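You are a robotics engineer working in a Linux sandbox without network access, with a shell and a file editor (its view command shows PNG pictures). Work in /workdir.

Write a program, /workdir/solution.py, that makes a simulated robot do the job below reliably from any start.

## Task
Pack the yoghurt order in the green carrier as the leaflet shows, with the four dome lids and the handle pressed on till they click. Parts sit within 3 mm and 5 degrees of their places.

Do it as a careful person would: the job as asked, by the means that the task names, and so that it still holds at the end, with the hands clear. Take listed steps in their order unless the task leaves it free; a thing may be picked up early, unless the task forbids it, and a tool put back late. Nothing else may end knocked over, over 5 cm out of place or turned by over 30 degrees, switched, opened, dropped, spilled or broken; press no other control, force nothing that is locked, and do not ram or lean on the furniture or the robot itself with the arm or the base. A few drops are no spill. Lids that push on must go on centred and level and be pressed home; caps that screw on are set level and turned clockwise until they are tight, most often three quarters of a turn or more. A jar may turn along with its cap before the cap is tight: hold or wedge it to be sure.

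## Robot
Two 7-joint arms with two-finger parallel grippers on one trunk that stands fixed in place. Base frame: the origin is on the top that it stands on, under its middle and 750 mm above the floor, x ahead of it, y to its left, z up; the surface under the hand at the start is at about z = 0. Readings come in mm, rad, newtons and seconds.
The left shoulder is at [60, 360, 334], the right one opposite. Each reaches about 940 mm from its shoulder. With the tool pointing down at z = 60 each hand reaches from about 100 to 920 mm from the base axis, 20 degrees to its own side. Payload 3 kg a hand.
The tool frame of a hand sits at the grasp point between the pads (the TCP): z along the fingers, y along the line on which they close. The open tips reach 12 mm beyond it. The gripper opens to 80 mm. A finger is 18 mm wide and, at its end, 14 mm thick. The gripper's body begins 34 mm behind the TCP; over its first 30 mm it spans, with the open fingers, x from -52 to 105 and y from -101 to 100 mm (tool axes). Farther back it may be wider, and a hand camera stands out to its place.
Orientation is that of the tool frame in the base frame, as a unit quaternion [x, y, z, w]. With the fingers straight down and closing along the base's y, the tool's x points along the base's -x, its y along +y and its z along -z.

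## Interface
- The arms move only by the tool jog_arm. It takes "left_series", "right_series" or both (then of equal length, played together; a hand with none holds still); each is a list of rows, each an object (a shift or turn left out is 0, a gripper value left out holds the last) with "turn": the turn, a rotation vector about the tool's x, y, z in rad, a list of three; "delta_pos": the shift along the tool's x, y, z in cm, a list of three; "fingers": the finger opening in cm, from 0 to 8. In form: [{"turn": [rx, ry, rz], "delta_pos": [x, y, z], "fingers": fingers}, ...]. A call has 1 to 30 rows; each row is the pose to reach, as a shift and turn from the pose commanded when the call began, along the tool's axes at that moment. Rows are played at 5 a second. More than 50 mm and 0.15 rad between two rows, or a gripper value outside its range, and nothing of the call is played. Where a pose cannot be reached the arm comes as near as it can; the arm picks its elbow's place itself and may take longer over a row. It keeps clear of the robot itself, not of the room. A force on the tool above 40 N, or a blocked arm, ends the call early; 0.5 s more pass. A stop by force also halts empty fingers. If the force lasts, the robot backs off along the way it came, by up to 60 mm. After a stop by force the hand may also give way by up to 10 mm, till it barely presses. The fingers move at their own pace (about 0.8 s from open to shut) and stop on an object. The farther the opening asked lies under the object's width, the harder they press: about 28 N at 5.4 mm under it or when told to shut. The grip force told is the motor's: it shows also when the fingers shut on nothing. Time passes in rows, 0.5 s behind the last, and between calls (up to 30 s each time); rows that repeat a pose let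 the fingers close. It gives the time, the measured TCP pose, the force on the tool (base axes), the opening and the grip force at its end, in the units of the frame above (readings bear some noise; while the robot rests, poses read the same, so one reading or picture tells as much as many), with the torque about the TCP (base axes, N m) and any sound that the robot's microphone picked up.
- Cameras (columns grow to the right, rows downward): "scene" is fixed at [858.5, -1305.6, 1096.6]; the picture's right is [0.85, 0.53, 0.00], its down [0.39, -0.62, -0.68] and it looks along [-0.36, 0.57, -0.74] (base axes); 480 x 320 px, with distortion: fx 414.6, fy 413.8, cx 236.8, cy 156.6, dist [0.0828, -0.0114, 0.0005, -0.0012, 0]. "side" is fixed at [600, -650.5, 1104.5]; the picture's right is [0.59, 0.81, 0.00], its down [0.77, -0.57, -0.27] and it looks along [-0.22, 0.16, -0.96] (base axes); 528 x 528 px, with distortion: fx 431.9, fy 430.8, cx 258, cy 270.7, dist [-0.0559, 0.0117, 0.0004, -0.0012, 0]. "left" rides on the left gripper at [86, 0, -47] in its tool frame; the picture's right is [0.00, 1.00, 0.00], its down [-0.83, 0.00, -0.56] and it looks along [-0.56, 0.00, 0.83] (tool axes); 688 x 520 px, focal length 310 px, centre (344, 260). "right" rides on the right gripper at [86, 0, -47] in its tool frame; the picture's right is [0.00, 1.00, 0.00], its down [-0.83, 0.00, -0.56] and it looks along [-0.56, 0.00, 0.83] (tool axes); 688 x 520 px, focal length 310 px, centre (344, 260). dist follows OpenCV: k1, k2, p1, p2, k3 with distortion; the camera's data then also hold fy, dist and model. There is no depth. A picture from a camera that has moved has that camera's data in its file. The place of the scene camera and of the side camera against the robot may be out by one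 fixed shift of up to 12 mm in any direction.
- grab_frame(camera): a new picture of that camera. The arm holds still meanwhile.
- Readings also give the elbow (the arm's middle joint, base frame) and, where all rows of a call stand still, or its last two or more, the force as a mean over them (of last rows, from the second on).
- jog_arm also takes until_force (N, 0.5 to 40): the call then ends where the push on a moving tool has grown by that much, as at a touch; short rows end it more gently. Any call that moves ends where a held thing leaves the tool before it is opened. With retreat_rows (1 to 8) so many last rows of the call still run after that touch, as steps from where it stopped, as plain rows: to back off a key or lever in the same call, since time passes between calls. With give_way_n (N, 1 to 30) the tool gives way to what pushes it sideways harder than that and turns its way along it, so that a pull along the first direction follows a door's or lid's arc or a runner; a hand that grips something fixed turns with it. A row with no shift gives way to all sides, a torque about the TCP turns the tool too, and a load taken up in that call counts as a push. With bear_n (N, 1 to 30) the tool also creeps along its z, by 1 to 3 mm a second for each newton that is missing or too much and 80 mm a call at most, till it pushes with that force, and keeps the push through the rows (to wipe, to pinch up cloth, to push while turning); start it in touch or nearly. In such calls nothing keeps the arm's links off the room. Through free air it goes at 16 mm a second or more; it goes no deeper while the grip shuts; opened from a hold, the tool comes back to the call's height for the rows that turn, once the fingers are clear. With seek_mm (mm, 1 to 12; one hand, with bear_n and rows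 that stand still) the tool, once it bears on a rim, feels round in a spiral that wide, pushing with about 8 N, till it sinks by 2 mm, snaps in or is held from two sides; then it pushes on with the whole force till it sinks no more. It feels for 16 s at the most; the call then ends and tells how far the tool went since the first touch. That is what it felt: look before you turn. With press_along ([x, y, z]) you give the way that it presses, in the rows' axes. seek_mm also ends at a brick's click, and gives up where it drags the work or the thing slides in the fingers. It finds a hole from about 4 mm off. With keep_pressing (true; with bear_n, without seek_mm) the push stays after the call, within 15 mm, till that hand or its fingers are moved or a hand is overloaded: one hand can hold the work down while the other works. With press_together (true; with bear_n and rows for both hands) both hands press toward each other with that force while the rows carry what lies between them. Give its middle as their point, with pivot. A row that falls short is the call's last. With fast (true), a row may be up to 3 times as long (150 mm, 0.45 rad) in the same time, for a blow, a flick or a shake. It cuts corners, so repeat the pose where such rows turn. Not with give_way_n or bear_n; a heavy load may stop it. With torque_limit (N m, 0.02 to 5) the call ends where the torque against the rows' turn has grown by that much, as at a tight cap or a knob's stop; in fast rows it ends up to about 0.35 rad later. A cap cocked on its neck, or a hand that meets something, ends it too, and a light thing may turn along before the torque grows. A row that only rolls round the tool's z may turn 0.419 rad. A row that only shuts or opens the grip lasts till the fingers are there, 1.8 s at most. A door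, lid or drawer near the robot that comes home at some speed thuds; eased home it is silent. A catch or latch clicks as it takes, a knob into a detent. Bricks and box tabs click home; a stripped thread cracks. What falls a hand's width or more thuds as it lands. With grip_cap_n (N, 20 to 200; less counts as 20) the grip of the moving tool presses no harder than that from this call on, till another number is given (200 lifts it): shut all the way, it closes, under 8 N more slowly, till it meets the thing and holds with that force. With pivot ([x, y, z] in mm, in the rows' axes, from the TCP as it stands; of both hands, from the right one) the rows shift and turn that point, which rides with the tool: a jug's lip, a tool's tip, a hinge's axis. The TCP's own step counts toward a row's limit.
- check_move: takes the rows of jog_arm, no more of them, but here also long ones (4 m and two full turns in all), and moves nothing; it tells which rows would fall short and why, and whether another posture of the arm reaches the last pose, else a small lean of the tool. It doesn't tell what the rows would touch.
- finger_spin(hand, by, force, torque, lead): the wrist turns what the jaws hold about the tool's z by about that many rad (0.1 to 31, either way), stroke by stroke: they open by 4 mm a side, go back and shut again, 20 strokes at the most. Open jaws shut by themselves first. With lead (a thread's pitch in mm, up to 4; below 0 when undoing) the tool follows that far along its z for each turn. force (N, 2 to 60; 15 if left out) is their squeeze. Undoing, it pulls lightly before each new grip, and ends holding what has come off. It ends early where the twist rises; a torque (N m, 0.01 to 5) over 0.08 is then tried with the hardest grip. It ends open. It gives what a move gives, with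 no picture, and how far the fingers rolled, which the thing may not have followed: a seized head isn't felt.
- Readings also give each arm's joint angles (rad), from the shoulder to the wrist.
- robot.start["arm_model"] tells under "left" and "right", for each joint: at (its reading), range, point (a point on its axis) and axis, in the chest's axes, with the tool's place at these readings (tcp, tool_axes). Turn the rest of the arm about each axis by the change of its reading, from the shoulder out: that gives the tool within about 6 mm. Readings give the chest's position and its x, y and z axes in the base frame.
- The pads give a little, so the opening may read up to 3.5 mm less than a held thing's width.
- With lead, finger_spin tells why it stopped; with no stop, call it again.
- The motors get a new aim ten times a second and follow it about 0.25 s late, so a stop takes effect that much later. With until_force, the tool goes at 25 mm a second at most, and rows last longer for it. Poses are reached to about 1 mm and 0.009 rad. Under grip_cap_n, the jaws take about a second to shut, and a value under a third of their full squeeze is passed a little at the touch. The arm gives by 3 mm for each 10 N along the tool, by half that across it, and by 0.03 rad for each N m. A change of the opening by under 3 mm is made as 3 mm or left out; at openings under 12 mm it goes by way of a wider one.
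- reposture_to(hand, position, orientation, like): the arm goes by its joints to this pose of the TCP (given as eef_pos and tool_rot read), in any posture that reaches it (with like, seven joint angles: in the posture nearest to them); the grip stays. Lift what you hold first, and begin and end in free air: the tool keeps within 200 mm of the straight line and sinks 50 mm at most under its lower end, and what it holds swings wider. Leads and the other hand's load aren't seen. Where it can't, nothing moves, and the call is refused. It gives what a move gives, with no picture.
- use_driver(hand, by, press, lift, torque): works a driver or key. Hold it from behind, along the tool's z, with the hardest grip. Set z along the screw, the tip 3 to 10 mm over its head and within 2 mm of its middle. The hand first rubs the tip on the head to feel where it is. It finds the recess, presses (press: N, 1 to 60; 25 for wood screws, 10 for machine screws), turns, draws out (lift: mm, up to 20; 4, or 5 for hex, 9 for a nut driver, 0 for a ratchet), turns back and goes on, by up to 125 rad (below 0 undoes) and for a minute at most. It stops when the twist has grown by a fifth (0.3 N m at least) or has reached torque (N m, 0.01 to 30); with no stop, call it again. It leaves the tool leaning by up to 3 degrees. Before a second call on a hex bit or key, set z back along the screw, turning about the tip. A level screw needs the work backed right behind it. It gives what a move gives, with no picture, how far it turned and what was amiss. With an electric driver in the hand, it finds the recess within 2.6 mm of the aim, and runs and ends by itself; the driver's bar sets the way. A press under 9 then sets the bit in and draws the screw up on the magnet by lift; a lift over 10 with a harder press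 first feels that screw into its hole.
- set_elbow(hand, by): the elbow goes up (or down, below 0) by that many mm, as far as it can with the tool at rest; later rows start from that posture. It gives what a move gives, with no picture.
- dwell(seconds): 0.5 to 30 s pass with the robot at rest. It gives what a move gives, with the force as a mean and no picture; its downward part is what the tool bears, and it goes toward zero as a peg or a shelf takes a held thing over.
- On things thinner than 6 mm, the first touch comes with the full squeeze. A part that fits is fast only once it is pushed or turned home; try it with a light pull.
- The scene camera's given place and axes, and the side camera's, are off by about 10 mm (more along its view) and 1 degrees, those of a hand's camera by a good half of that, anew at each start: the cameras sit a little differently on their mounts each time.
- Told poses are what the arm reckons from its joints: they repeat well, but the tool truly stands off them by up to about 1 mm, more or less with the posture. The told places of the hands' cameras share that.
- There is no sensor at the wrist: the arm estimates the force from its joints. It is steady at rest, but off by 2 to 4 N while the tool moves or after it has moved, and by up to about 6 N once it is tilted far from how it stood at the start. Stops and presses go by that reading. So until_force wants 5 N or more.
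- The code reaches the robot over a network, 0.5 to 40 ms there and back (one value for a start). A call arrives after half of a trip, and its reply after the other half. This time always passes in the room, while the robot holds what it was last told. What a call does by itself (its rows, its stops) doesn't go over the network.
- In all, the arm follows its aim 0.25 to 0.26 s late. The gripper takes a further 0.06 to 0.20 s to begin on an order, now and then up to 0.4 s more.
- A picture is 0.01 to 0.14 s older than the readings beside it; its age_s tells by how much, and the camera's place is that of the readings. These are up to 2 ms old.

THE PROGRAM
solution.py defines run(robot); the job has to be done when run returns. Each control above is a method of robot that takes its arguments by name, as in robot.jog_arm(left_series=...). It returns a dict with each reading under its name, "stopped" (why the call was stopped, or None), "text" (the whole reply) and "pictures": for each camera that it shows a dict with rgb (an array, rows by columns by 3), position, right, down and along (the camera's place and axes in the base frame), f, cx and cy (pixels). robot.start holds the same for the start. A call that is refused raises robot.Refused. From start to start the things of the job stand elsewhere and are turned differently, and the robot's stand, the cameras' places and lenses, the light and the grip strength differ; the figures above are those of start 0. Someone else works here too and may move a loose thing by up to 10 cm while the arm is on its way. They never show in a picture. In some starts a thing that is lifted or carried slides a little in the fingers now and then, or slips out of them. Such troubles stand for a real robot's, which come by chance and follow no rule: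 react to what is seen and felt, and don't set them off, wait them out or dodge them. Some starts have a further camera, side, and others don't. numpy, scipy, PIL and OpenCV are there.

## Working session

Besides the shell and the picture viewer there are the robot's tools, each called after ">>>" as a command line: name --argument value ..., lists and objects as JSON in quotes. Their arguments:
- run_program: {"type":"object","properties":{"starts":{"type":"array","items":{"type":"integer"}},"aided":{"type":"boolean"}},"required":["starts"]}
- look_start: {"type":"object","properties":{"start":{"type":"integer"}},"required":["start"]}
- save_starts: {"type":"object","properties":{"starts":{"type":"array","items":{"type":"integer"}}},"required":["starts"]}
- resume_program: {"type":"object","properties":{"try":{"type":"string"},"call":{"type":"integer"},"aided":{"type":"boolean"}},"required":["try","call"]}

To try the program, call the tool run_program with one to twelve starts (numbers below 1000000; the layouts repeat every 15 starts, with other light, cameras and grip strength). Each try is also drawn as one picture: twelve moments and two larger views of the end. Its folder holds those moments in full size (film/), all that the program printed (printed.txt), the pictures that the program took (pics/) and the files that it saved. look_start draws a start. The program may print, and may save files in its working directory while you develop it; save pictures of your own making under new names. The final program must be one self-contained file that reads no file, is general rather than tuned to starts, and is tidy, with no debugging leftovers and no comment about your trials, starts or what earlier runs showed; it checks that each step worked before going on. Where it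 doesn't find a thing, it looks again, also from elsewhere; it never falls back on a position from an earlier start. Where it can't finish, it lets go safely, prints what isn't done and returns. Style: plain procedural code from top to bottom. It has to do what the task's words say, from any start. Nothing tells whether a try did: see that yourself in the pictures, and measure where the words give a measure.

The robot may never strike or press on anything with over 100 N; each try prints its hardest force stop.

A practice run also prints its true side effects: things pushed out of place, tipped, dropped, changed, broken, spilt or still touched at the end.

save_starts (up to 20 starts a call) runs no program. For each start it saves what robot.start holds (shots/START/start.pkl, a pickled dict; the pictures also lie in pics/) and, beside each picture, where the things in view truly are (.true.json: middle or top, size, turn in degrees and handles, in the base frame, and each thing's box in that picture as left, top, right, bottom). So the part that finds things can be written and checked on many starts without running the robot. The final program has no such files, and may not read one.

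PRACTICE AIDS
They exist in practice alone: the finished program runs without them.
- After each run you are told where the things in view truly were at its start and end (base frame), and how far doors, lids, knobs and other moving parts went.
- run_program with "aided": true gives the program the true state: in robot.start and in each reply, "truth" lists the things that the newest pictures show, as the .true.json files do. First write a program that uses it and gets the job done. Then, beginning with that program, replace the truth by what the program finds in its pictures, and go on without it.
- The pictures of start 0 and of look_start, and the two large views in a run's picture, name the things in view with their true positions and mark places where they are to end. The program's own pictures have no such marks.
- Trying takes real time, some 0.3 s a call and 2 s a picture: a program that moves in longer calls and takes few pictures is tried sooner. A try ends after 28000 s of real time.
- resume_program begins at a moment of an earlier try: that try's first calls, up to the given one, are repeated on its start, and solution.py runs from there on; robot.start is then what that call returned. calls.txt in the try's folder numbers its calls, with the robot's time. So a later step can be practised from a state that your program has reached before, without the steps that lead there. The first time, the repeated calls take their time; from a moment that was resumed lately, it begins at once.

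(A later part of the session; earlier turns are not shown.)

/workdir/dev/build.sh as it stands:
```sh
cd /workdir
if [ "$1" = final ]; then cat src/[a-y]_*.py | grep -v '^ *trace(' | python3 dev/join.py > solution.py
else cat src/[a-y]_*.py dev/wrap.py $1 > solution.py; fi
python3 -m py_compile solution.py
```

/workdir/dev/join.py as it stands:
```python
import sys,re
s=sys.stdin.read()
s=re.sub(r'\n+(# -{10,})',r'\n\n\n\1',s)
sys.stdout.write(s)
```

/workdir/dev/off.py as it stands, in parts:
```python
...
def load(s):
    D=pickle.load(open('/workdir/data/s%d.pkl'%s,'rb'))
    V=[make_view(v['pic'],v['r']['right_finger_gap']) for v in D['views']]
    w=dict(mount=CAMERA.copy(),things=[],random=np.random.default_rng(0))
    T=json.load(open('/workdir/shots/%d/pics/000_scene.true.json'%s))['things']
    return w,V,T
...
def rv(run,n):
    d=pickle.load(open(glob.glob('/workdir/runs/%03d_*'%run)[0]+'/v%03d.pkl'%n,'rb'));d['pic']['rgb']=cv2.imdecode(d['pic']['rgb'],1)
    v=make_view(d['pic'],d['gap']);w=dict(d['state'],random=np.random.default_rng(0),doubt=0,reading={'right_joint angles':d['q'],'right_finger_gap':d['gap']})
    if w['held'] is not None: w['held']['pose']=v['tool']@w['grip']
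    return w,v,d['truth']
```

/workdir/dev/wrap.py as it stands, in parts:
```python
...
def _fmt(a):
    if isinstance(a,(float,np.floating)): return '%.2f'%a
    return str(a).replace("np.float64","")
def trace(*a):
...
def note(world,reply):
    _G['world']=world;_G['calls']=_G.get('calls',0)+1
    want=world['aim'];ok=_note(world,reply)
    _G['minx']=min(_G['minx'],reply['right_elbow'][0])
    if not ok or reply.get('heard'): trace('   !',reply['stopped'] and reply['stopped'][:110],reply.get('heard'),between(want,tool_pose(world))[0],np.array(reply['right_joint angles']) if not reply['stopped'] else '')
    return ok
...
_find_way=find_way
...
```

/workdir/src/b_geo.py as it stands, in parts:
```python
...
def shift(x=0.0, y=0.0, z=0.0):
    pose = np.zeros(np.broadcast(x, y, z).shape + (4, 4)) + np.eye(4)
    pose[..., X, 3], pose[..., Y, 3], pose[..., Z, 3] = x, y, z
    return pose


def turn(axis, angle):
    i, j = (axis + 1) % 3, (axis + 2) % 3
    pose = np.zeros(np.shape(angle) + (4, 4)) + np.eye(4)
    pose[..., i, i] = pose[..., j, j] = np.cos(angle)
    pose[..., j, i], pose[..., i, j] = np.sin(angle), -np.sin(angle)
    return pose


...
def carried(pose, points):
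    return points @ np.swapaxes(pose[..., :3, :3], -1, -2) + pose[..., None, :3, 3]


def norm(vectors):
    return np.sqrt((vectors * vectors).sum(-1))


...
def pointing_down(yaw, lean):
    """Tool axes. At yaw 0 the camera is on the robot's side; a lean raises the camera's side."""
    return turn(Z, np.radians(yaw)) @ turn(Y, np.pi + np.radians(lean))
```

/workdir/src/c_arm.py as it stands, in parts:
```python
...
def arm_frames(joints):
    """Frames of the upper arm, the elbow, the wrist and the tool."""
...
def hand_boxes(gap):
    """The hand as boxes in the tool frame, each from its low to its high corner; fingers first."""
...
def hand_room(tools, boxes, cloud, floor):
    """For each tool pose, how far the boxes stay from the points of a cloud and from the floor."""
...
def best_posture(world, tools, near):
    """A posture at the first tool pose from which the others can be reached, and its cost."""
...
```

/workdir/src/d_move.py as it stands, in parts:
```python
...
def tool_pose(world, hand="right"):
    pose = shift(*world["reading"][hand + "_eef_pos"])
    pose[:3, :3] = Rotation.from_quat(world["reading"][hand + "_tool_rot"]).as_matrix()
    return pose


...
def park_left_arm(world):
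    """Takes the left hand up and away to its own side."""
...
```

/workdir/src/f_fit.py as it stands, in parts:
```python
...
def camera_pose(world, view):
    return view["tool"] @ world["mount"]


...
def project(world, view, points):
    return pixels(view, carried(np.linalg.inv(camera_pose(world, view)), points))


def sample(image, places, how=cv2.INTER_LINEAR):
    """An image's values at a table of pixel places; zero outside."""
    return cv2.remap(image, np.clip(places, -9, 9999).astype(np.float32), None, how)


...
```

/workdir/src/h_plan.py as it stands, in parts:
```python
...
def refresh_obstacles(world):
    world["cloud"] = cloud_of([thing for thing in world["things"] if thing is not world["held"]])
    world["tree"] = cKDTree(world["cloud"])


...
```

View /workdir/pics/m.png

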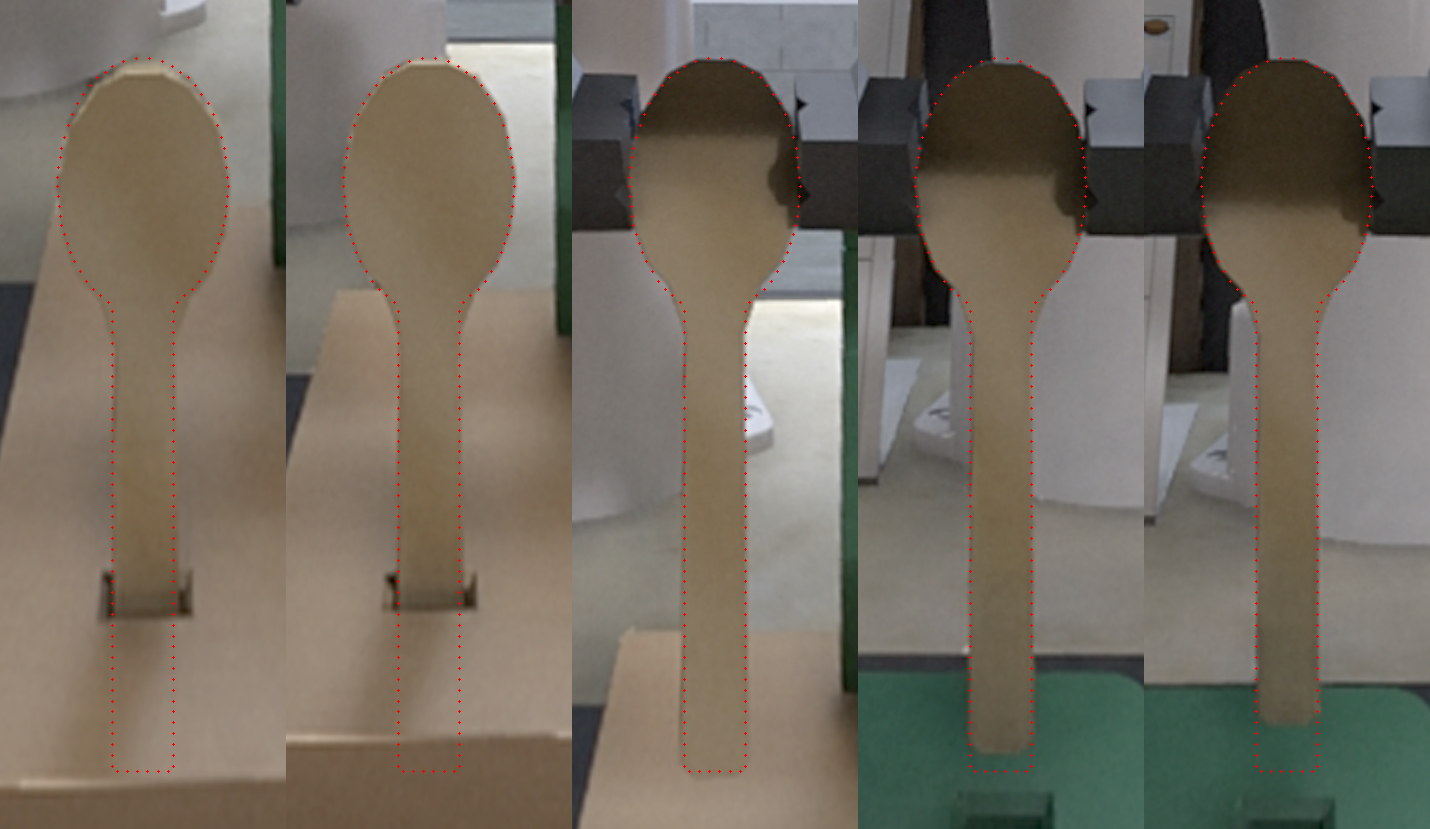

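```bash
cd /workdir; cat > dev/t16.py <<'EOF'
exec(open('dev/off.py').read())
import re
L=open('runs/007_start5/log.txt').read().split('\n')
ns=[int(L[i+1].split()[-1]) for i,l in enumerate(L) if 'lifted 2' in l];print(ns)
Zs=np.r_[1,3,6:60:8,60:68:2,68:100:3]
for n in ns:
    w,v,T=rv(7,n);t=w['held'];eye=(np.linalg.inv(t['pose'])@camera_pose(w,v))[:3,3];yy=np.sign(eye[1])
    out=[]
    xs=np.arange(-15,15,.05)
    for z in Zs:
        P=np.stack([np.c_[xs,0*xs+yy,0*xs+z+d] for d in (-.5,0,.5)]);c=sample(v['colour'],project(w,v,carried(t['pose'],P)),cv2.INTER_CUBIC).mean(0)
        g=norm(np.gradient(cv2.GaussianBlur(c,(1,0),0,sigmaY=3),axis=0)) if 0 else norm(np.gradient(c,axis=0))
        hw=np.interp(z,[0,60,66,72,82,92,98],[4.4,4.4,6,10,12,10,5.5]);e=[xs[np.argmax(g*(np.abs(xs-s*hw)<1.6))] for s in(-1,1)]
        out.append((e[1]-e[0])/2)
    zs=np.arange(-4,105,.05);P=np.stack([np.c_[0*zs+d,0*zs+yy,zs] for d in(-2,-1,0,1,2)]);c=sample(v['colour'],project(w,v,carried(t['pose'],P)),cv2.INTER_CUBIC).mean(0);g=norm(np.gradient(c,axis=0))
    print(np.array(out),zs[np.argmax(g*(zs<4))],zs[np.argmax(g*(zs>96))],eye)
print(Zs)
EOF
python3 dev/t16.py;  grep -v "view\| carrier 0\.[4-9]" runs/007_start5/log.txt | sed 's/np.float64//g' | awk '($1>574&&$1<720)' | cut -c1-150 | head -40
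```

```text
[173, 213, 253, 293]
[ 4.    4.83  4.95  4.85  4.73  4.6   4.5   4.53  4.38  4.3   4.28  4.95  5.63  6.6   9.1  10.18 10.73 11.58 12.08 12.08 11.88 11.43  8.35  6.43] -0.10000000000001386 99.59999999999962 [   4.87 -108.24   94.13]
[ 4.8   4.83  4.98  4.78  4.8   4.88  4.43  4.58  4.5   4.35  4.7   5.43  6.13  7.58  9.85 11.38 11.68 11.7  11.53 11.25 10.85  9.95  7.83  5.85] -0.5000000000000124 98.49999999999963 [ -4.87  49.59 185.25]
[ 3.68  4.58  4.45  4.28  3.58  3.35  5.    4.75  4.68  4.48  4.38  4.5   7.23  7.5  10.   11.   11.28 11.2  12.53 12.05 11.55 11.08  7.53  7.03] 3.2499999999999742 98.44999999999963 [ -4.87   8.28 200.61]
[ 4.53  4.53  4.73  4.78  4.8   4.38  4.78  4.58  4.55  5.18  6.13  6.43  7.13  8.38 10.75 11.75 11.88 12.08 11.6  11.13 10.93  9.63  7.58  7.03] -4.0 101.89999999999962 [ -4.87  32.1  192.48]
[ 1  3  6 14 22 30 38 46 54 60 62 64 66 68 71 74 77 80 83 86 89 92 95 98]
 575.2 c396 lifted 33.20
 575.2 c397 held 0.65 92 [ 1.1  0.1 -0.8] [ 0.1 -0.3  0. ]
 618.1 c414 held 0.67 95 [-0.6  0.   2.5] [-0.3 -0.1 -0. ]
 622.6 c416 set aside [ 296.2 -779.8   31. ] 0.10
 635.4 c424 PLAN honey (101, 0, 12) [ 295.5 -780.3   32. ] 2.25 cost 5.08 lean 20.00 drop 0 True
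 659.9 c427 see 0.72 135 [0.7 0.9 0.4] 0.25 err [0.2 0.6 1.4] tilt 0
 661.7 c429 see 0.71 135 [ 0.2 -0.5 -1.1] 0.36 err [0.3 0.1 0.3] tilt 0
 665.9 c431 gripped 33.20
 667.4 c432 lifted 33.20
 667.4 c433 held 0.66 96 [-0.4  0.1  0.5] [-0.2  0.2 -0.1]
 716.1 c450 held 0.62 96 [-0.4  0.1  0.2] [-0.2 -0.1 -0.1]
 717.5 c452 held 0.62 96 [ 0.2 -0.1 -0.1] [0.1 0.  0. ]
```

```bash
cd /workdir; grep -c . runs/007_start5/calls.txt; sed -n '395,420p' runs/007_start5/calls.txt | cut -c1-260; grep -i "refus" runs/007_start5/calls.txt | head -3 | cut -c1-400; grep -n "   ! " runs/007_start5/log.txt | grep -v "force on the tool" | cut -c1-170 | head -20
```

```text
1394
395 573.5 s jog_arm
396 575.2 s jog_arm
397 575.2 s grab_frame
398 581.0 s reposture_to
399 584.8 s reposture_to
400 589.5 s reposture_to
401 589.6 s grab_frame
402 591.6 s reposture_to
403 591.6 s grab_frame
404 594.5 s reposture_to
405 594.5 s grab_frame
406 598.8 s reposture_to
407 606.3 s reposture_to
408 606.3 s grab_frame
409 608.2 s reposture_to
410 608.2 s grab_frame
411 611.1 s reposture_to
412 611.1 s grab_frame
413 618.1 s reposture_to
414 618.2 s grab_frame
415 620.7 s jog_arm
416 622.6 s jog_arm
417 624.0 s jog_arm
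418 626.9 s jog_arm
419 630.2 s reposture_to
420 630.2 s grab_frame
530: 847.7 c556    ! None thud, thud [ 0.1  0.2 -0.1] [-0.7 -0.5  0.2  2.8  0.4  1.2  0.5]
634: 966.2 c668    ! None thud [-0.1 -0.   0.2] [-1.8 -1.5  1.1  2.8  1.1  2.1  0.2]
1129:1724.9 c1363    ! stopped (right hand): the arm was blocked (upper arm on something outside); the commanded pose is now the meas None [-38.1 -32.8  25.9] 
1130:1726.0 c1364    ! stopped (right hand): the arm was blocked; the commanded pose is now the measured one None [ 11.8 -32.4  16.1] 
```

```bash
cd /workdir; sed -n '1112,1140p' runs/007_start5/log.txt | sed 's/np.float64//g' | cut -c1-200; sed -n '1358,1368p' runs/007_start5/calls.txt; cat > dev/t17.py <<'EOF'
exec(open('dev/off.py').read())
for n in range(553,562):
    w,v,T=rv(7,n);q=np.array(w['reading']['right_joint angles']);print(n,q,arm_frames(q)[1][:3,3],v['tool'][:3,3])
EOF
python3 dev/t17.py
```

```text
1694.5 c1335    view 542
1696.0 c1337    view 543
1697.9 c1339    view 544
1700.1 c1341    view 545
1701.6 c1343    view 546
1703.0 c1345    view 547
1704.2 c1347    view 548
1705.5 c1349    view 549
1706.9 c1351    view 550
1708.3 c1353    view 551
1710.7 c1355    view 552
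1711.9 c1357    view 553
1711.9 c1357 carrier 0.55 910 [ 0.   0.1 -0.2]
1711.9 c1357 cands spoon [((0.2), 264, -283, 62)]
1711.9 c1357 no plan
1717.3 c1360    view 554
1720.7 c1362    view 555
1724.9 c1363    ! stopped (right hand): the arm was blocked (upper arm on something outside); the commanded pose is now the meas None [-38.1 -32.8  25.9] 
1726.0 c1364    ! stopped (right hand): the arm was blocked; the commanded pose is now the measured one None [ 11.8 -32.4  16.1] 
1728.4 c1366    view 556
1728.4 c1366 gone spoon [ 263.6 -283.8   62.1] 0.02
1728.4 c1366 cands spoon [((0.23), 260, -138, 63)]
1736.3 c1370    view 557
1738.8 c1372    view 558
1741.4 c1374    view 559
1743.2 c1376    view 560
1744.8 c1378    view 561
1747.1 c1380    view 562
1749.1 c1382    view 563
1358 1715.9 s reposture_to
1359 1717.3 s reposture_to
1360 1717.3 s grab_frame
1361 1720.7 s reposture_to
1362 1720.7 s grab_frame
1363 1724.9 s reposture_to
1364 1726.0 s reposture_to
1365 1728.4 s reposture_to
1366 1728.4 s grab_frame
1367 1731.8 s reposture_to
1368 1734.7 s reposture_to
553 [-0.81  0.48 -0.11  1.4   0.01  1.5  -0.17] [ 204.45 -523.13  577.28] [ 464.41 -866.7   319.94]
554 [ 0.35 -0.24  0.01  2.58  0.01  1.4   0.01] [  64.88 -357.78  660.55] [ 338.01 -256.42  232.68]
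555 [ 1.93 -1.39 -1.05  2.82 -0.99  1.99  0.09] [ 233.36 -618.75  432.27] [ 265.02 -238.34  242.45]
556 [ 1.16 -1.38 -1.18  2.82 -0.71  1.55  1.46] [   6.84 -669.41  424.02] [ 302.14 -309.88  242.59]
557 [-0.62  1.05 -0.64  0.76 -0.07  2.05 -0.87] [ 279.98 -579.38  434.71] [ 378.16 -926.78  278.71]
558 [-0.15  0.39 -0.59  1.8  -0.28  1.69 -0.62] [ 233.95 -433.43  600.48] [ 384.86 -735.92  277.43]
559 [-0.7   0.02  0.37  2.21 -0.33  1.7  -0.33] [ 143.73 -391.87  648.06] [ 385.27 -544.95  277.67]
560 [-0.22 -0.08  0.33  2.32 -0.12  1.73 -0.17] [ 117.1  -345.43  655.23] [ 378.98 -354.12  277.59]
561 [0.33 0.06 0.21 2.15 0.03 1.77 0.05] [ 147.15 -311.51  644.99] [ 366.54 -165.85  277.76]
```

```bash
cd /workdir; cat > dev/x1.py <<'EOF'

ELBOW_LIMIT=-40
def _run(robot):
    world = dict(robot=robot, reading=robot.start, clicks=0, doubt=0, floor=50, things=[], held=None, random=np.random.default_rng(1))
    world["aim"] = tool_pose(world)
    world['things']=[dict(kind='leaflet',pose=shift(160,-740)),dict(kind='rack',pose=shift(290,-210,8)@turn(Z,np.pi/2)),dict(kind='handle',pose=shift(260,-210,12)@turn(Z,np.pi/2))]
    refresh_obstacles(world);park_left_arm(world)
    R=world['random'];out=[];n=0;world['floor']=72
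    while n<130:
        far=R.uniform()<.3
        r=R.uniform(380,550) if far else R.uniform(190,330);a=np.radians(R.uniform(-55,45))
        T=shift(60+r*np.cos(a),-360+r*np.sin(a),R.uniform(105,240))@pointing_down(R.uniform(-180,180),R.choice([0,0,10,20,30,40]))
        if hand_room(T,hand_boxes(80),world['cloud'],72)<15: continue
        q,c=best_posture(world,T[None],world['reading']['right_joint angles'])
        if c>7: continue
        way=_find_way(world,q)
        for j in way or []:
            n+=1;tool=arm_frames(j)[3];q0=np.array(world['reading']['right_joint angles']);t0=world['reading']['t']
            try: rep=robot.reposture_to(hand='right',position=list(tool[:3,3]),like=list(j),orientation=list(Rotation.from_matrix(tool[:3,:3]).as_quat()))
            except robot.Refused as e:
                out.append(dict(q0=q0,like=j,refused=str(e)));break
            world['aim']=tool;ok=note(world,rep)
            out.append(dict(q0=q0,like=j,q=np.array(rep['right_joint angles']),dt=rep['t']-t0,stopped=rep['stopped'],text=rep['text']))
            if not ok: break
    _pk.dump(out,open('rep.pkl','wb'))
EOF
sh dev/build.sh dev/x1.py
```

```text
(no output)
```

>>> run_program --starts '[5]' --aided true

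```text
start 5: the program ran to its end; ended at 353 s after 132 calls; force stops 0; side effects: none; picture: runs/008_start5/film.png
truly, at the start (base frame, mm): pot carrier middle [370.0, -500.0, 25.0], turned 90.0 degrees; yoghurt pot middle [233.0, -564.0, 38.0], turned -69.0 degrees; granola tub middle [420.0, -300.0, 19.0], turned 90.0 degrees; birch spoon middle [320.0, -285.0, 62.0], turned 90.0 degrees; yoghurt pot middle [288.0, -821.0, 38.0], turned 101.0 degrees; berry tub middle [494.0, -245.0, 19.0], turned 170.0 degrees; birch spoon middle [320.0, -235.0, 62.0], turned 90.0 degrees; yoghurt pot middle [534.0, -500.0, 38.0], turned 71.0 degrees; granola tub middle [508.0, -56.0, 17.0], turned 148.0 degrees; birch spoon middle [320.0, -185.0, 62.0], turned 90.0 degrees; yoghurt pot middle [376.0, -779.0, 38.0], turned 85.0 degrees; berry tub middle [520.0, -402.0, 19.0], turned -43.0 degrees; birch spoon middle [320.0, -135.0, 62.0], turned 90.0 degrees; honey portion middle [390.0, -69.0, 31.0], turned -67.0 degrees; honey portion middle [501.0, -143.0, 31.0], turned 178.0 degrees; dome lid middle [515.0, -657.0, 20.0], turned -62.0 degrees
truly, at the end (base frame, mm): pot carrier middle [370.0, -500.0, 25.0], turned 90.0 degrees; yoghurt pot middle [233.0, -564.0, 38.0], turned -69.0 degrees; granola tub middle [420.0, -300.0, 19.0], turned 90.0 degrees; birch spoon middle [320.0, -285.0, 62.0], turned 90.0 degrees; yoghurt pot middle [288.0, -821.0, 38.0], turned 101.0 degrees; berry tub middle [494.0, -245.0, 19.0], turned 170.0 degrees; birch spoon middle [320.0, -235.0, 62.0], turned 90.0 degrees; yoghurt pot middle [534.0, -500.0, 38.0], turned 71.0 degrees; granola tub middle [508.0, -56.0, 17.0], turned 148.0 degrees; birch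 spoon middle [320.0, -185.0, 62.0], turned 90.0 degrees; yoghurt pot middle [376.0, -779.0, 38.0], turned 85.0 degrees; berry tub middle [520.0, -402.0, 19.0], turned -43.0 degrees; birch spoon middle [320.0, -135.0, 62.0], turned 90.0 degrees; honey portion middle [390.0, -69.0, 31.0], turned -67.0 degrees; honey portion middle [501.0, -143.0, 31.0], turned 178.0 degrees; dome lid middle [515.0, -657.0, 20.0], turned -62.0 degrees
t 353 real 117 views 0 elbow -129
```

```bash
cd /workdir; cat > dev/t18.py <<'EOF'
exec(open('dev/off.py').read())
O=pickle.load(open(glob.glob('runs/%s_*/rep.pkl'%sys.argv[1])[0],'rb'))
print(len(O));txt=set()
for o in O:
    if 'refused' in o: print('REF',o['q0'],o['like']);txt.add(o['refused'])
    else:
        d=np.abs(o['q']-o['like']).max();m=np.abs(o['q']-o['q0']).max()
        if d>.12 or o['stopped'] or abs(o['dt']-.7-1.35*m)>2.5: print('d%.2f'%d,o['q0'],o['like'],o['q'],'dt %.1f/%.1f'%(o['dt'],.7+1.35*m),o['stopped'])
print(txt);print([o['text'] for o in O if 'text' in o][5])
EOF
python3 dev/t18.py 008
```

```text
130
REF [ 1.39  0.75 -1.76  2.67  0.46  1.94 -0.83] [ 1.38 -0.43 -1.19  2.72 -0.13  2.1  -0.58]
d0.12 [ 0.56 -0.11 -1.    2.32 -0.1   1.54  1.32] [-0.   -0.04  0.35  2.48 -0.36  1.13 -0.5 ] [ 0.12 -0.03  0.23  2.48 -0.37  1.13 -0.5 ] dt 3.2/3.2 None
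d0.15 [ 0.12 -0.03  0.23  2.48 -0.37  1.13 -0.5 ] [ 0.11 -0.06 -0.6   2.81 -0.85  0.75 -0.54] [-0.03 -0.06 -0.45  2.81 -0.84  0.74 -0.55] dt 2.2/1.6 None
d0.13 [ 0.32 -0.14  0.05  2.59  0.01  0.68 -1.  ] [ 1.31 -0.03 -1.16  2.39  0.16  0.98 -1.13] [ 1.18 -0.03 -1.03  2.39  0.17  0.97 -1.14] dt 2.6/2.2 None
REF [-0.91  0.77  1.59  2.25 -0.3   1.49 -1.55] [-1.55  1.27  1.65  2.83 -1.41  1.3  -2.49]
d0.14 [-1.41 -0.69  0.79  2.85  0.61  0.91 -3.43] [-0.81  0.03  0.2   2.57 -0.04  0.72 -0.08] [-0.95  0.03  0.34  2.57 -0.04  0.72 -0.08] dt 5.3/5.2 None
d0.14 [-0.46 -0.34  0.65  2.9   0.93  0.94  0.57] [-0.88 -0.59  0.76  2.8  -2.3  -0.12  0.6 ] [-0.86 -0.6   0.72  2.83 -2.19 -0.11  0.46] dt 5.0/4.9 None
REF [-0.86 -0.6   0.72  2.83 -2.19 -0.11  0.46] [-1.24 -0.78  1.32  2.87 -2.67 -0.24  0.77]
REF [ 1.41 -1.06 -0.91  2.65 -0.82  1.58  0.21] [ 1.88 -1.56 -1.26  2.93 -1.07  1.92  0.6 ]
d0.13 [ 1.59  0.82 -1.76  2.62 -2.26 -0.44  1.16] [ 1.18  0.8  -1.62  2.82 -2.64 -0.23  0.89] [ 1.19  0.82 -1.66  2.84 -2.54 -0.24  0.77] dt 1.6/1.2 None
{'it found no way there; nothing moved'}
t: 16.9
left_eef_pos: [499.9, 350.3, 348.9]
left_tool_rot: [0.0, 1.0, 0.0, 0.0]
left_contact_force: [0.4, -1.6, -0.7]
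left_wrist_torque: [0.2, -0.01, 0.16]
left_finger_gap: 80.0
left_finger_force: 0.0
left_joint angles: [0.278, -0.347, -0.237, 2.386, -0.091, 1.096, 0.096]
left_elbow: [33.9, 387.0, 658.1]
right_eef_pos: [496.3, -422.7, 221.8]
right_tool_rot: [0.754, -0.421, 0.471, 0.18]
right_contact_force: [2.5, -0.7, -0.6]
right_wrist_torque: [-0.28, 0.11, -0.06]
right_finger_gap: 80.0
right_finger_force: 0.0
right_joint angles: [1.759, 0.927, -1.789, 2.7, -1.6, -0.03, -0.323]
right_elbow: [93.9, -107.0, 538.1]
chest position: [-0.1, -0.1, 334.1]
chest axes: [[1.0, 0.0, 0.0], [0.0, 1.0, 0.0], [0.0, 0.0, 1.0]]
```

```bash
cd /workdir; ls; ls src dev runs; wc -l src/*.py dev/*.py; cat dev/build.sh; cat src/a_head.py src/b_geo.py src/c_arm.py
```

```text
__pycache__
data
dev
pics
runs
shots
solution.py
src
start0
truth_all.txt
dev:
base0.py
build.sh
cal0.pkl
cal0.py
cal1.pkl
cal1.py
dry.py
e1.py
e2.py
e3.py
ik.py
ik0.py
join.py
kin.py
map.py
mont.py
off.py
pk.py
prof.py
rack.py
rect.py
rv.py
side.py
survey.py
sv.py
t1.py
t10.py
t11.py
t12.py
t13.py
t14.py
t15.py
t16.py
t17.py
t18.py
t2.py
t3.py
t4.py
t5.py
t6.py
t7.py
t8.py
t9.py
wrap.py
x1.py

runs:
002_start0
003_start0
004_start0
005_start0
005_start4
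005_start9
006_start1
006_start10
006_start11
006_start12
006_start13
006_start14
006_start2
006_start3
006_start5
006_start6
006_start7
006_start8
007_start5
008_start5

src:
a_head.py
b_geo.py
c_arm.py
d_move.py
e_shape.py
f_fit.py
g_find.py
h_plan.py
i_see.py
j_do.py
    11 src/a_head.py
    58 src/b_geo.py
   172 src/c_arm.py
    70 src/d_move.py
   140 src/e_shape.py
   158 src/f_fit.py
   229 src/g_find.py
   111 src/h_plan.py
   129 src/i_see.py
   236 src/j_do.py
    65 dev/base0.py
    67 dev/cal0.py
    43 dev/cal1.py
    32 dev/dry.py
    12 dev/e1.py
    17 dev/e2.py
    38 dev/e3.py
    43 dev/ik.py
    32 dev/ik0.py
     4 dev/join.py
    28 dev/kin.py
    21 dev/map.py
    11 dev/mont.py
    49 dev/off.py
     3 dev/pk.py
    40 dev/prof.py
    16 dev/rack.py
    14 dev/rect.py
     7 dev/rv.py
    11 dev/side.py
    28 dev/survey.py
     9 dev/sv.py
    21 dev/t1.py
    10 dev/t10.py
    29 dev/t11.py
    10 dev/t12.py
    24 dev/t13.py
    10 dev/t14.py
    14 dev/t15.py
    17 dev/t16.py
     3 dev/t17.py
     9 dev/t18.py
    17 dev/t2.py
    15 dev/t3.py
     8 dev/t4.py
    10 dev/t5.py
    26 dev/t6.py
    15 dev/t7.py
    35 dev/t8.py
    11 dev/t9.py
    46 dev/wrap.py
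    25 dev/x1.py
  2259 total
cd /workdir
if [ "$1" = final ]; then cat src/[a-y]_*.py | grep -v '^ *trace(' | python3 dev/join.py > solution.py
else cat src/[a-y]_*.py dev/wrap.py $1 > solution.py; fi
python3 -m py_compile solution.py
"""Packs the yoghurt order with the right arm, guided by the camera on its hand.

Lengths are in mm. A pose is a 4 x 4 matrix in the base frame. A part's own frame sits in the
middle of its foot with z up. All that is known of the robot and the table is kept in one
dict, `world`.
"""
import cv2
import numpy as np
from scipy.spatial import ConvexHull, cKDTree
from scipy.spatial.transform import Rotation

# ---------------------------------------------------------------- poses

X, Y, Z = 0, 1, 2


def shift(x=0.0, y=0.0, z=0.0):
    pose = np.zeros(np.broadcast(x, y, z).shape + (4, 4)) + np.eye(4)
    pose[..., X, 3], pose[..., Y, 3], pose[..., Z, 3] = x, y, z
    return pose


def turn(axis, angle):
    i, j = (axis + 1) % 3, (axis + 2) % 3
    pose = np.zeros(np.shape(angle) + (4, 4)) + np.eye(4)
    pose[..., i, i] = pose[..., j, j] = np.cos(angle)
    pose[..., j, i], pose[..., i, j] = np.sin(angle), -np.sin(angle)
    return pose


def stepped(pose, step, pivot=None):
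    """The pose shifted by step[:3] and turned about a pivot by the rotation vector step[3:]."""
    pivot = pose[:3, 3] if pivot is None else pivot
    move = shift(*(pivot + step[:3]))
    move[:3, :3] = Rotation.from_rotvec(step[3:]).as_matrix()
    return move @ shift(*-pivot) @ pose


def between(start, end):
    """The shift and rotation vector that lead from one pose to another, in the first's axes."""
    move = np.linalg.inv(start) @ end
    return move[:3, 3], Rotation.from_matrix(move[:3, :3]).as_rotvec()


def carried(pose, points):
    return points @ np.swapaxes(pose[..., :3, :3], -1, -2) + pose[..., None, :3, 3]


def norm(vectors):
    return np.sqrt((vectors * vectors).sum(-1))


def tilt(pose):
    return np.degrees(np.arccos(np.clip(pose[..., Z, Z], -1, 1)))


def grid(*axes):
    return np.stack(np.meshgrid(*axes, indexing="ij"), -1).reshape(-1, len(axes))


def span(low, high, step):
    return np.linspace(low, high, int(np.ceil((high - low) / step)) + 1)


def pointing_down(yaw, lean):
    """Tool axes. At yaw 0 the camera is on the robot's side; a lean raises the camera's side."""
    return turn(Z, np.radians(yaw)) @ turn(Y, np.pi + np.radians(lean))


# ---------------------------------------------------------------- the arm and its clearance

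SHOULDER = np.array([60.0, -360.0, 334.0])
JOINT_LOW = np.array([-2.862, -1.728, -2.862, 0.105, -2.862, -0.576, -3.648])
JOINT_HIGH = np.array([2.862, 1.728, 2.862, 3.037, 2.862, 3.124, 2.077])
WRIST_ROLLS = np.linspace(-3.5, 1.95, 130)
ELBOW_LIMIT = -105.0  # least x of the upper arm and elbow: a wall stands behind the robot
CAMERA = np.array([[0, -0.827, -0.562, 85.8], [1, 0, 0, 0], [0, -0.562, 0.827, -47.4], [0, 0, 0, 1]])


def arm_frames(joints):
    """Frames of the upper arm, the elbow, the wrist and the tool."""
    q = np.moveaxis(joints, -1, 0)
    upper = shift(*SHOULDER) @ turn(Z, q[0]) @ turn(Y, q[1]) @ turn(Z, q[2])
    elbow = upper @ shift(82.5, 0, 316) @ turn(Y, q[3])
    wrist = elbow @ shift(-82.5, 0, 384) @ turn(Z, q[4]) @ turn(Y, q[5])
    return upper, elbow, wrist, wrist @ shift(-88, 0, 207) @ turn(Z, q[6])


def postures(tool):
    """Joint angles that reach a tool pose, four for each wrist roll; NaN where there are none."""
    wrist = tool[..., None, :, :] @ turn(Z, -WRIST_ROLLS) @ shift(88, 0, -207)
    axes, reach = wrist[..., :3, :3], wrist[..., :3, 3] - SHOULDER
    seen = np.einsum("...ij,...i->...j", axes, reach)
    upper, fore = np.hypot(82.5, 316), np.hypot(82.5, 384)
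    found = []
    with np.errstate(invalid="ignore", divide="ignore"):
        inner = np.arccos((upper ** 2 + fore ** 2 - norm(reach) ** 2) / (2 * upper * fore))
        q4 = np.pi + np.arctan(82.5 / 316) + np.arctan(82.5 / 384) - inner
        across = 82.5 * np.cos(q4) - 316 * np.sin(q4) - 82.5
        along = 82.5 * np.sin(q4) + 316 * np.cos(q4) + 384
        for side in (1, -1):
            swing = np.arccos(along / np.hypot(seen[..., X], seen[..., Z]))
            q6 = (np.arctan2(-seen[..., X], seen[..., Z]) + side * swing + 2) % (2 * np.pi) - 2
            ahead = np.cos(q6) * seen[..., X] + np.sin(q6) * seen[..., Z]
            q5 = -np.arctan2(seen[..., Y] / across, ahead / across)
            m = axes @ (turn(Y, -q6) @ turn(Z, -q5) @ turn(Y, -q4))[..., :3, :3]
            for s in (1, -1):
                q1 = np.arctan2(s * m[..., Y, Z], s * m[..., X, Z])
                q3 = np.arctan2(s * m[..., Z, Y], -s * m[..., Z, X])
                q2 = s * np.arccos(m[..., Z, Z])
                found.append(np.stack([q1, q2, q3, q4, q5, q6, WRIST_ROLLS + 0 * q4], -1))
    return np.concatenate(found, -2)


def joint_room(joints):
    return np.nan_to_num(np.minimum(joints - JOINT_LOW, JOINT_HIGH - joints), nan=-1.0)


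def arm_room(world, joints):
    """How far the arm's links stay from the wall, the table, the things and the robot itself."""
    upper, elbow, wrist, tool = arm_frames(joints)
    wall = np.minimum(carried(upper, np.array([[0, 0, 316.0]]))[..., 0, X], elbow[..., X, 3])
    moving = np.concatenate([
        carried(elbow, np.array([[-82.5, 0, 200], [-82.5, 0, 290]])),
        carried(wrist, np.array([[0, 0, 0], [-88, 0, -25], [-88, 0, 60.0]])),
        carried(tool, np.array([[0, 65, -68], [0, -65, -68], [85, 0, -72], [0, 0, -15.0]]))], -2)
    radii = np.array([62, 70, 62, 52, 55, 42, 42, 32, 35])
    posts = np.array([[60, -360, z] for z in (40, 110, 180, 260, 334)]
                     + [[0, 0, z] for z in range(40, 800, 60)], float)
    links = carried(upper, np.array([[0, 0, 90], [0, 0, 180.0]]))
    own = np.minimum(norm(moving[..., None, :] - posts).min(-1) - 76,
                     norm(moving[..., 2:, None, :] - links[..., None, :, :]).min((-1, -2))[..., None] - 50)
    things = world["tree"].query(moving[..., :5, :])[0] - radii[:5]
    table = moving[..., :5, Z] - radii[:5] - world["floor"]
    return np.minimum.reduce([wall - ELBOW_LIMIT + 10, (own - radii).min(-1), things.min(-1), table.min(-1)])


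def hand_boxes(gap):
    """The hand as boxes in the tool frame, each from its low to its high corner; fingers first."""
    g = gap / 2
    finger = np.array([[[-9, g, -7], [9, g + 14, 12]], [[-10, g + 2, -16], [10, g + 19, -7]],
                       [[-11, g + 6, -36], [11, g + 27, -16]]])
    body = np.array([[[-22, -96, -50], [22, 96, -34]], [[-29, -103, -105], [29, 103, -44]],
                     [[-53, -19, -105], [-28, 19, -44]], [[28, -24, -105], [106, 24, -46]]])
    return np.concatenate([finger, finger * [1, -1, 1], body])


def box_corners(boxes):
    picks = grid([0, 1], [0, 1], [0, 1])
    return boxes[:, picks, [X, Y, Z]]


def hand_room(tools, boxes, cloud, floor):
    """For each tool pose, how far the boxes stay from the points of a cloud and from the floor."""
    middles, halves = boxes.mean(1), np.abs(boxes[:, 1] - boxes[:, 0]) / 2
    corners = box_corners(boxes).reshape(-1, 3)
    low, high = corners.min(0) - 30, corners.max(0) + 30
    room = []
    for tool in tools.reshape(-1, 4, 4):
        points = (cloud - tool[:3, 3]) @ tool[:3, :3]
        points = points[((points > low) & (points < high)).all(1)]
        beyond = np.abs(points[:, None] - middles) - halves
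        gaps = norm(np.maximum(beyond, 0)) + np.minimum(beyond.max(-1), 0)
        room.append(min(gaps.min(initial=30), carried(tool, corners)[:, Z].min() - floor))
    return np.reshape(room, tools.shape[:-2])


def best_posture(world, tools, near):
    """A posture at the first tool pose from which the others can be reached, and its cost."""
    joints = postures(tools)
    room = joint_room(joints)
    margin = np.minimum(room[0].min(-1), room[:, :, 3:].min((0, 2)))
    usable = np.flatnonzero(margin > 0.05)
    if len(usable) == 0:
        return None, np.inf
    joints, margin = joints[:, usable], margin[usable]
    clear = arm_room(world, joints).min(0)
    cost = (40 * np.maximum(0.25 - margin, 0) ** 2 / 0.25 + np.maximum(50 - clear, 0) / 20
            + np.abs(joints[0]) @ [0.1, 0, 0.35, 0, 0.9, 0, 0] + np.abs(joints[0] - near).sum(-1) / 10)
    cost[clear < 10] = np.inf
    return joints[0, np.argmin(cost)], cost.min()


def way_is_clear(world, start, end, room):
    """Whether the arm can go straight from one posture to another, the tool staying fairly level."""
    share = np.linspace(0, 1, int(np.abs(end - start).max() / 0.06) + 3)[:, None]
    joints = start + share * (end - start)
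    tools = arm_frames(joints)[3]
    path = tools[:, :3, 3]
    leans = 180 - tilt(tools)
    if (norm(path - path[0] - share * (path[-1] - path[0])).max() > 130
            or path[:, Z].min() < min(path[0, Z], path[-1, Z]) - 35
            or leans.max() > max(leans[0], leans[-1], 40) + 10):
        return False
    ease = np.minimum(norm(path - path[0]) / 8 + room[0], norm(path - path[-1]) / 8 + room[1])
    arm = arm_room(world, joints)
    return ((arm >= min(arm[0], arm[-1], 20) - 5).all()
            and (hand_room(tools, moving_boxes(world), world["cloud"], world["floor"]) >= np.minimum(ease, 15)).all())


def find_way(world, goal):
    """Postures to pass through to the goal posture, or None."""
    start = np.array(world["reading"]["right_joint angles"])
    ends = arm_frames(np.array([start, goal]))[3]
    first, last = hand_room(ends, moving_boxes(world), world["cloud"], world["floor"]) - 3
    if way_is_clear(world, start, goal, (first, last)):
        return [goal]
    from_start, to_goal = [], []
    for attempt in range(400):
        via = random_posture(world, start, goal, 0.3 + attempt / 100)
        if via is None:
            continue
        if way_is_clear(world, start, via, (first, 15)):
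            if way_is_clear(world, via, goal, (15, last)):
                return [via, goal]
            from_start.append(via)
            for other in to_goal[:6]:
                if way_is_clear(world, via, other, (15, 15)):
                    return [via, other, goal]
        elif way_is_clear(world, via, goal, (15, last)):
            to_goal.append(via)
            for other in from_start[:6]:
                if way_is_clear(world, other, via, (15, 15)):
                    return [other, via, goal]
    return None


def random_posture(world, start, goal, spread):
    """A posture somewhere above the way between two others."""
    random = world["random"]
    middle = start + random.uniform(0, 1) * (goal - start)
    tool = arm_frames(middle)[3]
    tool[Z, 3] = max(arm_frames(np.array([start, goal]))[3][:, Z, 3].min(), tool[Z, 3])
    lift = [40, 0, 70, 0, 0, 0] + random.normal(0, [50, 50, 40, 0.15, 0.15, 0.3])
    joints = postures(stepped(tool, spread * lift + [0, 0, 25, 0, 0, 0]))
    joints = joints[joint_room(joints).min(-1) > 0.06]
    if len(joints) == 0:
        return None
    return joints[np.argmin(norm(joints - middle))]
```

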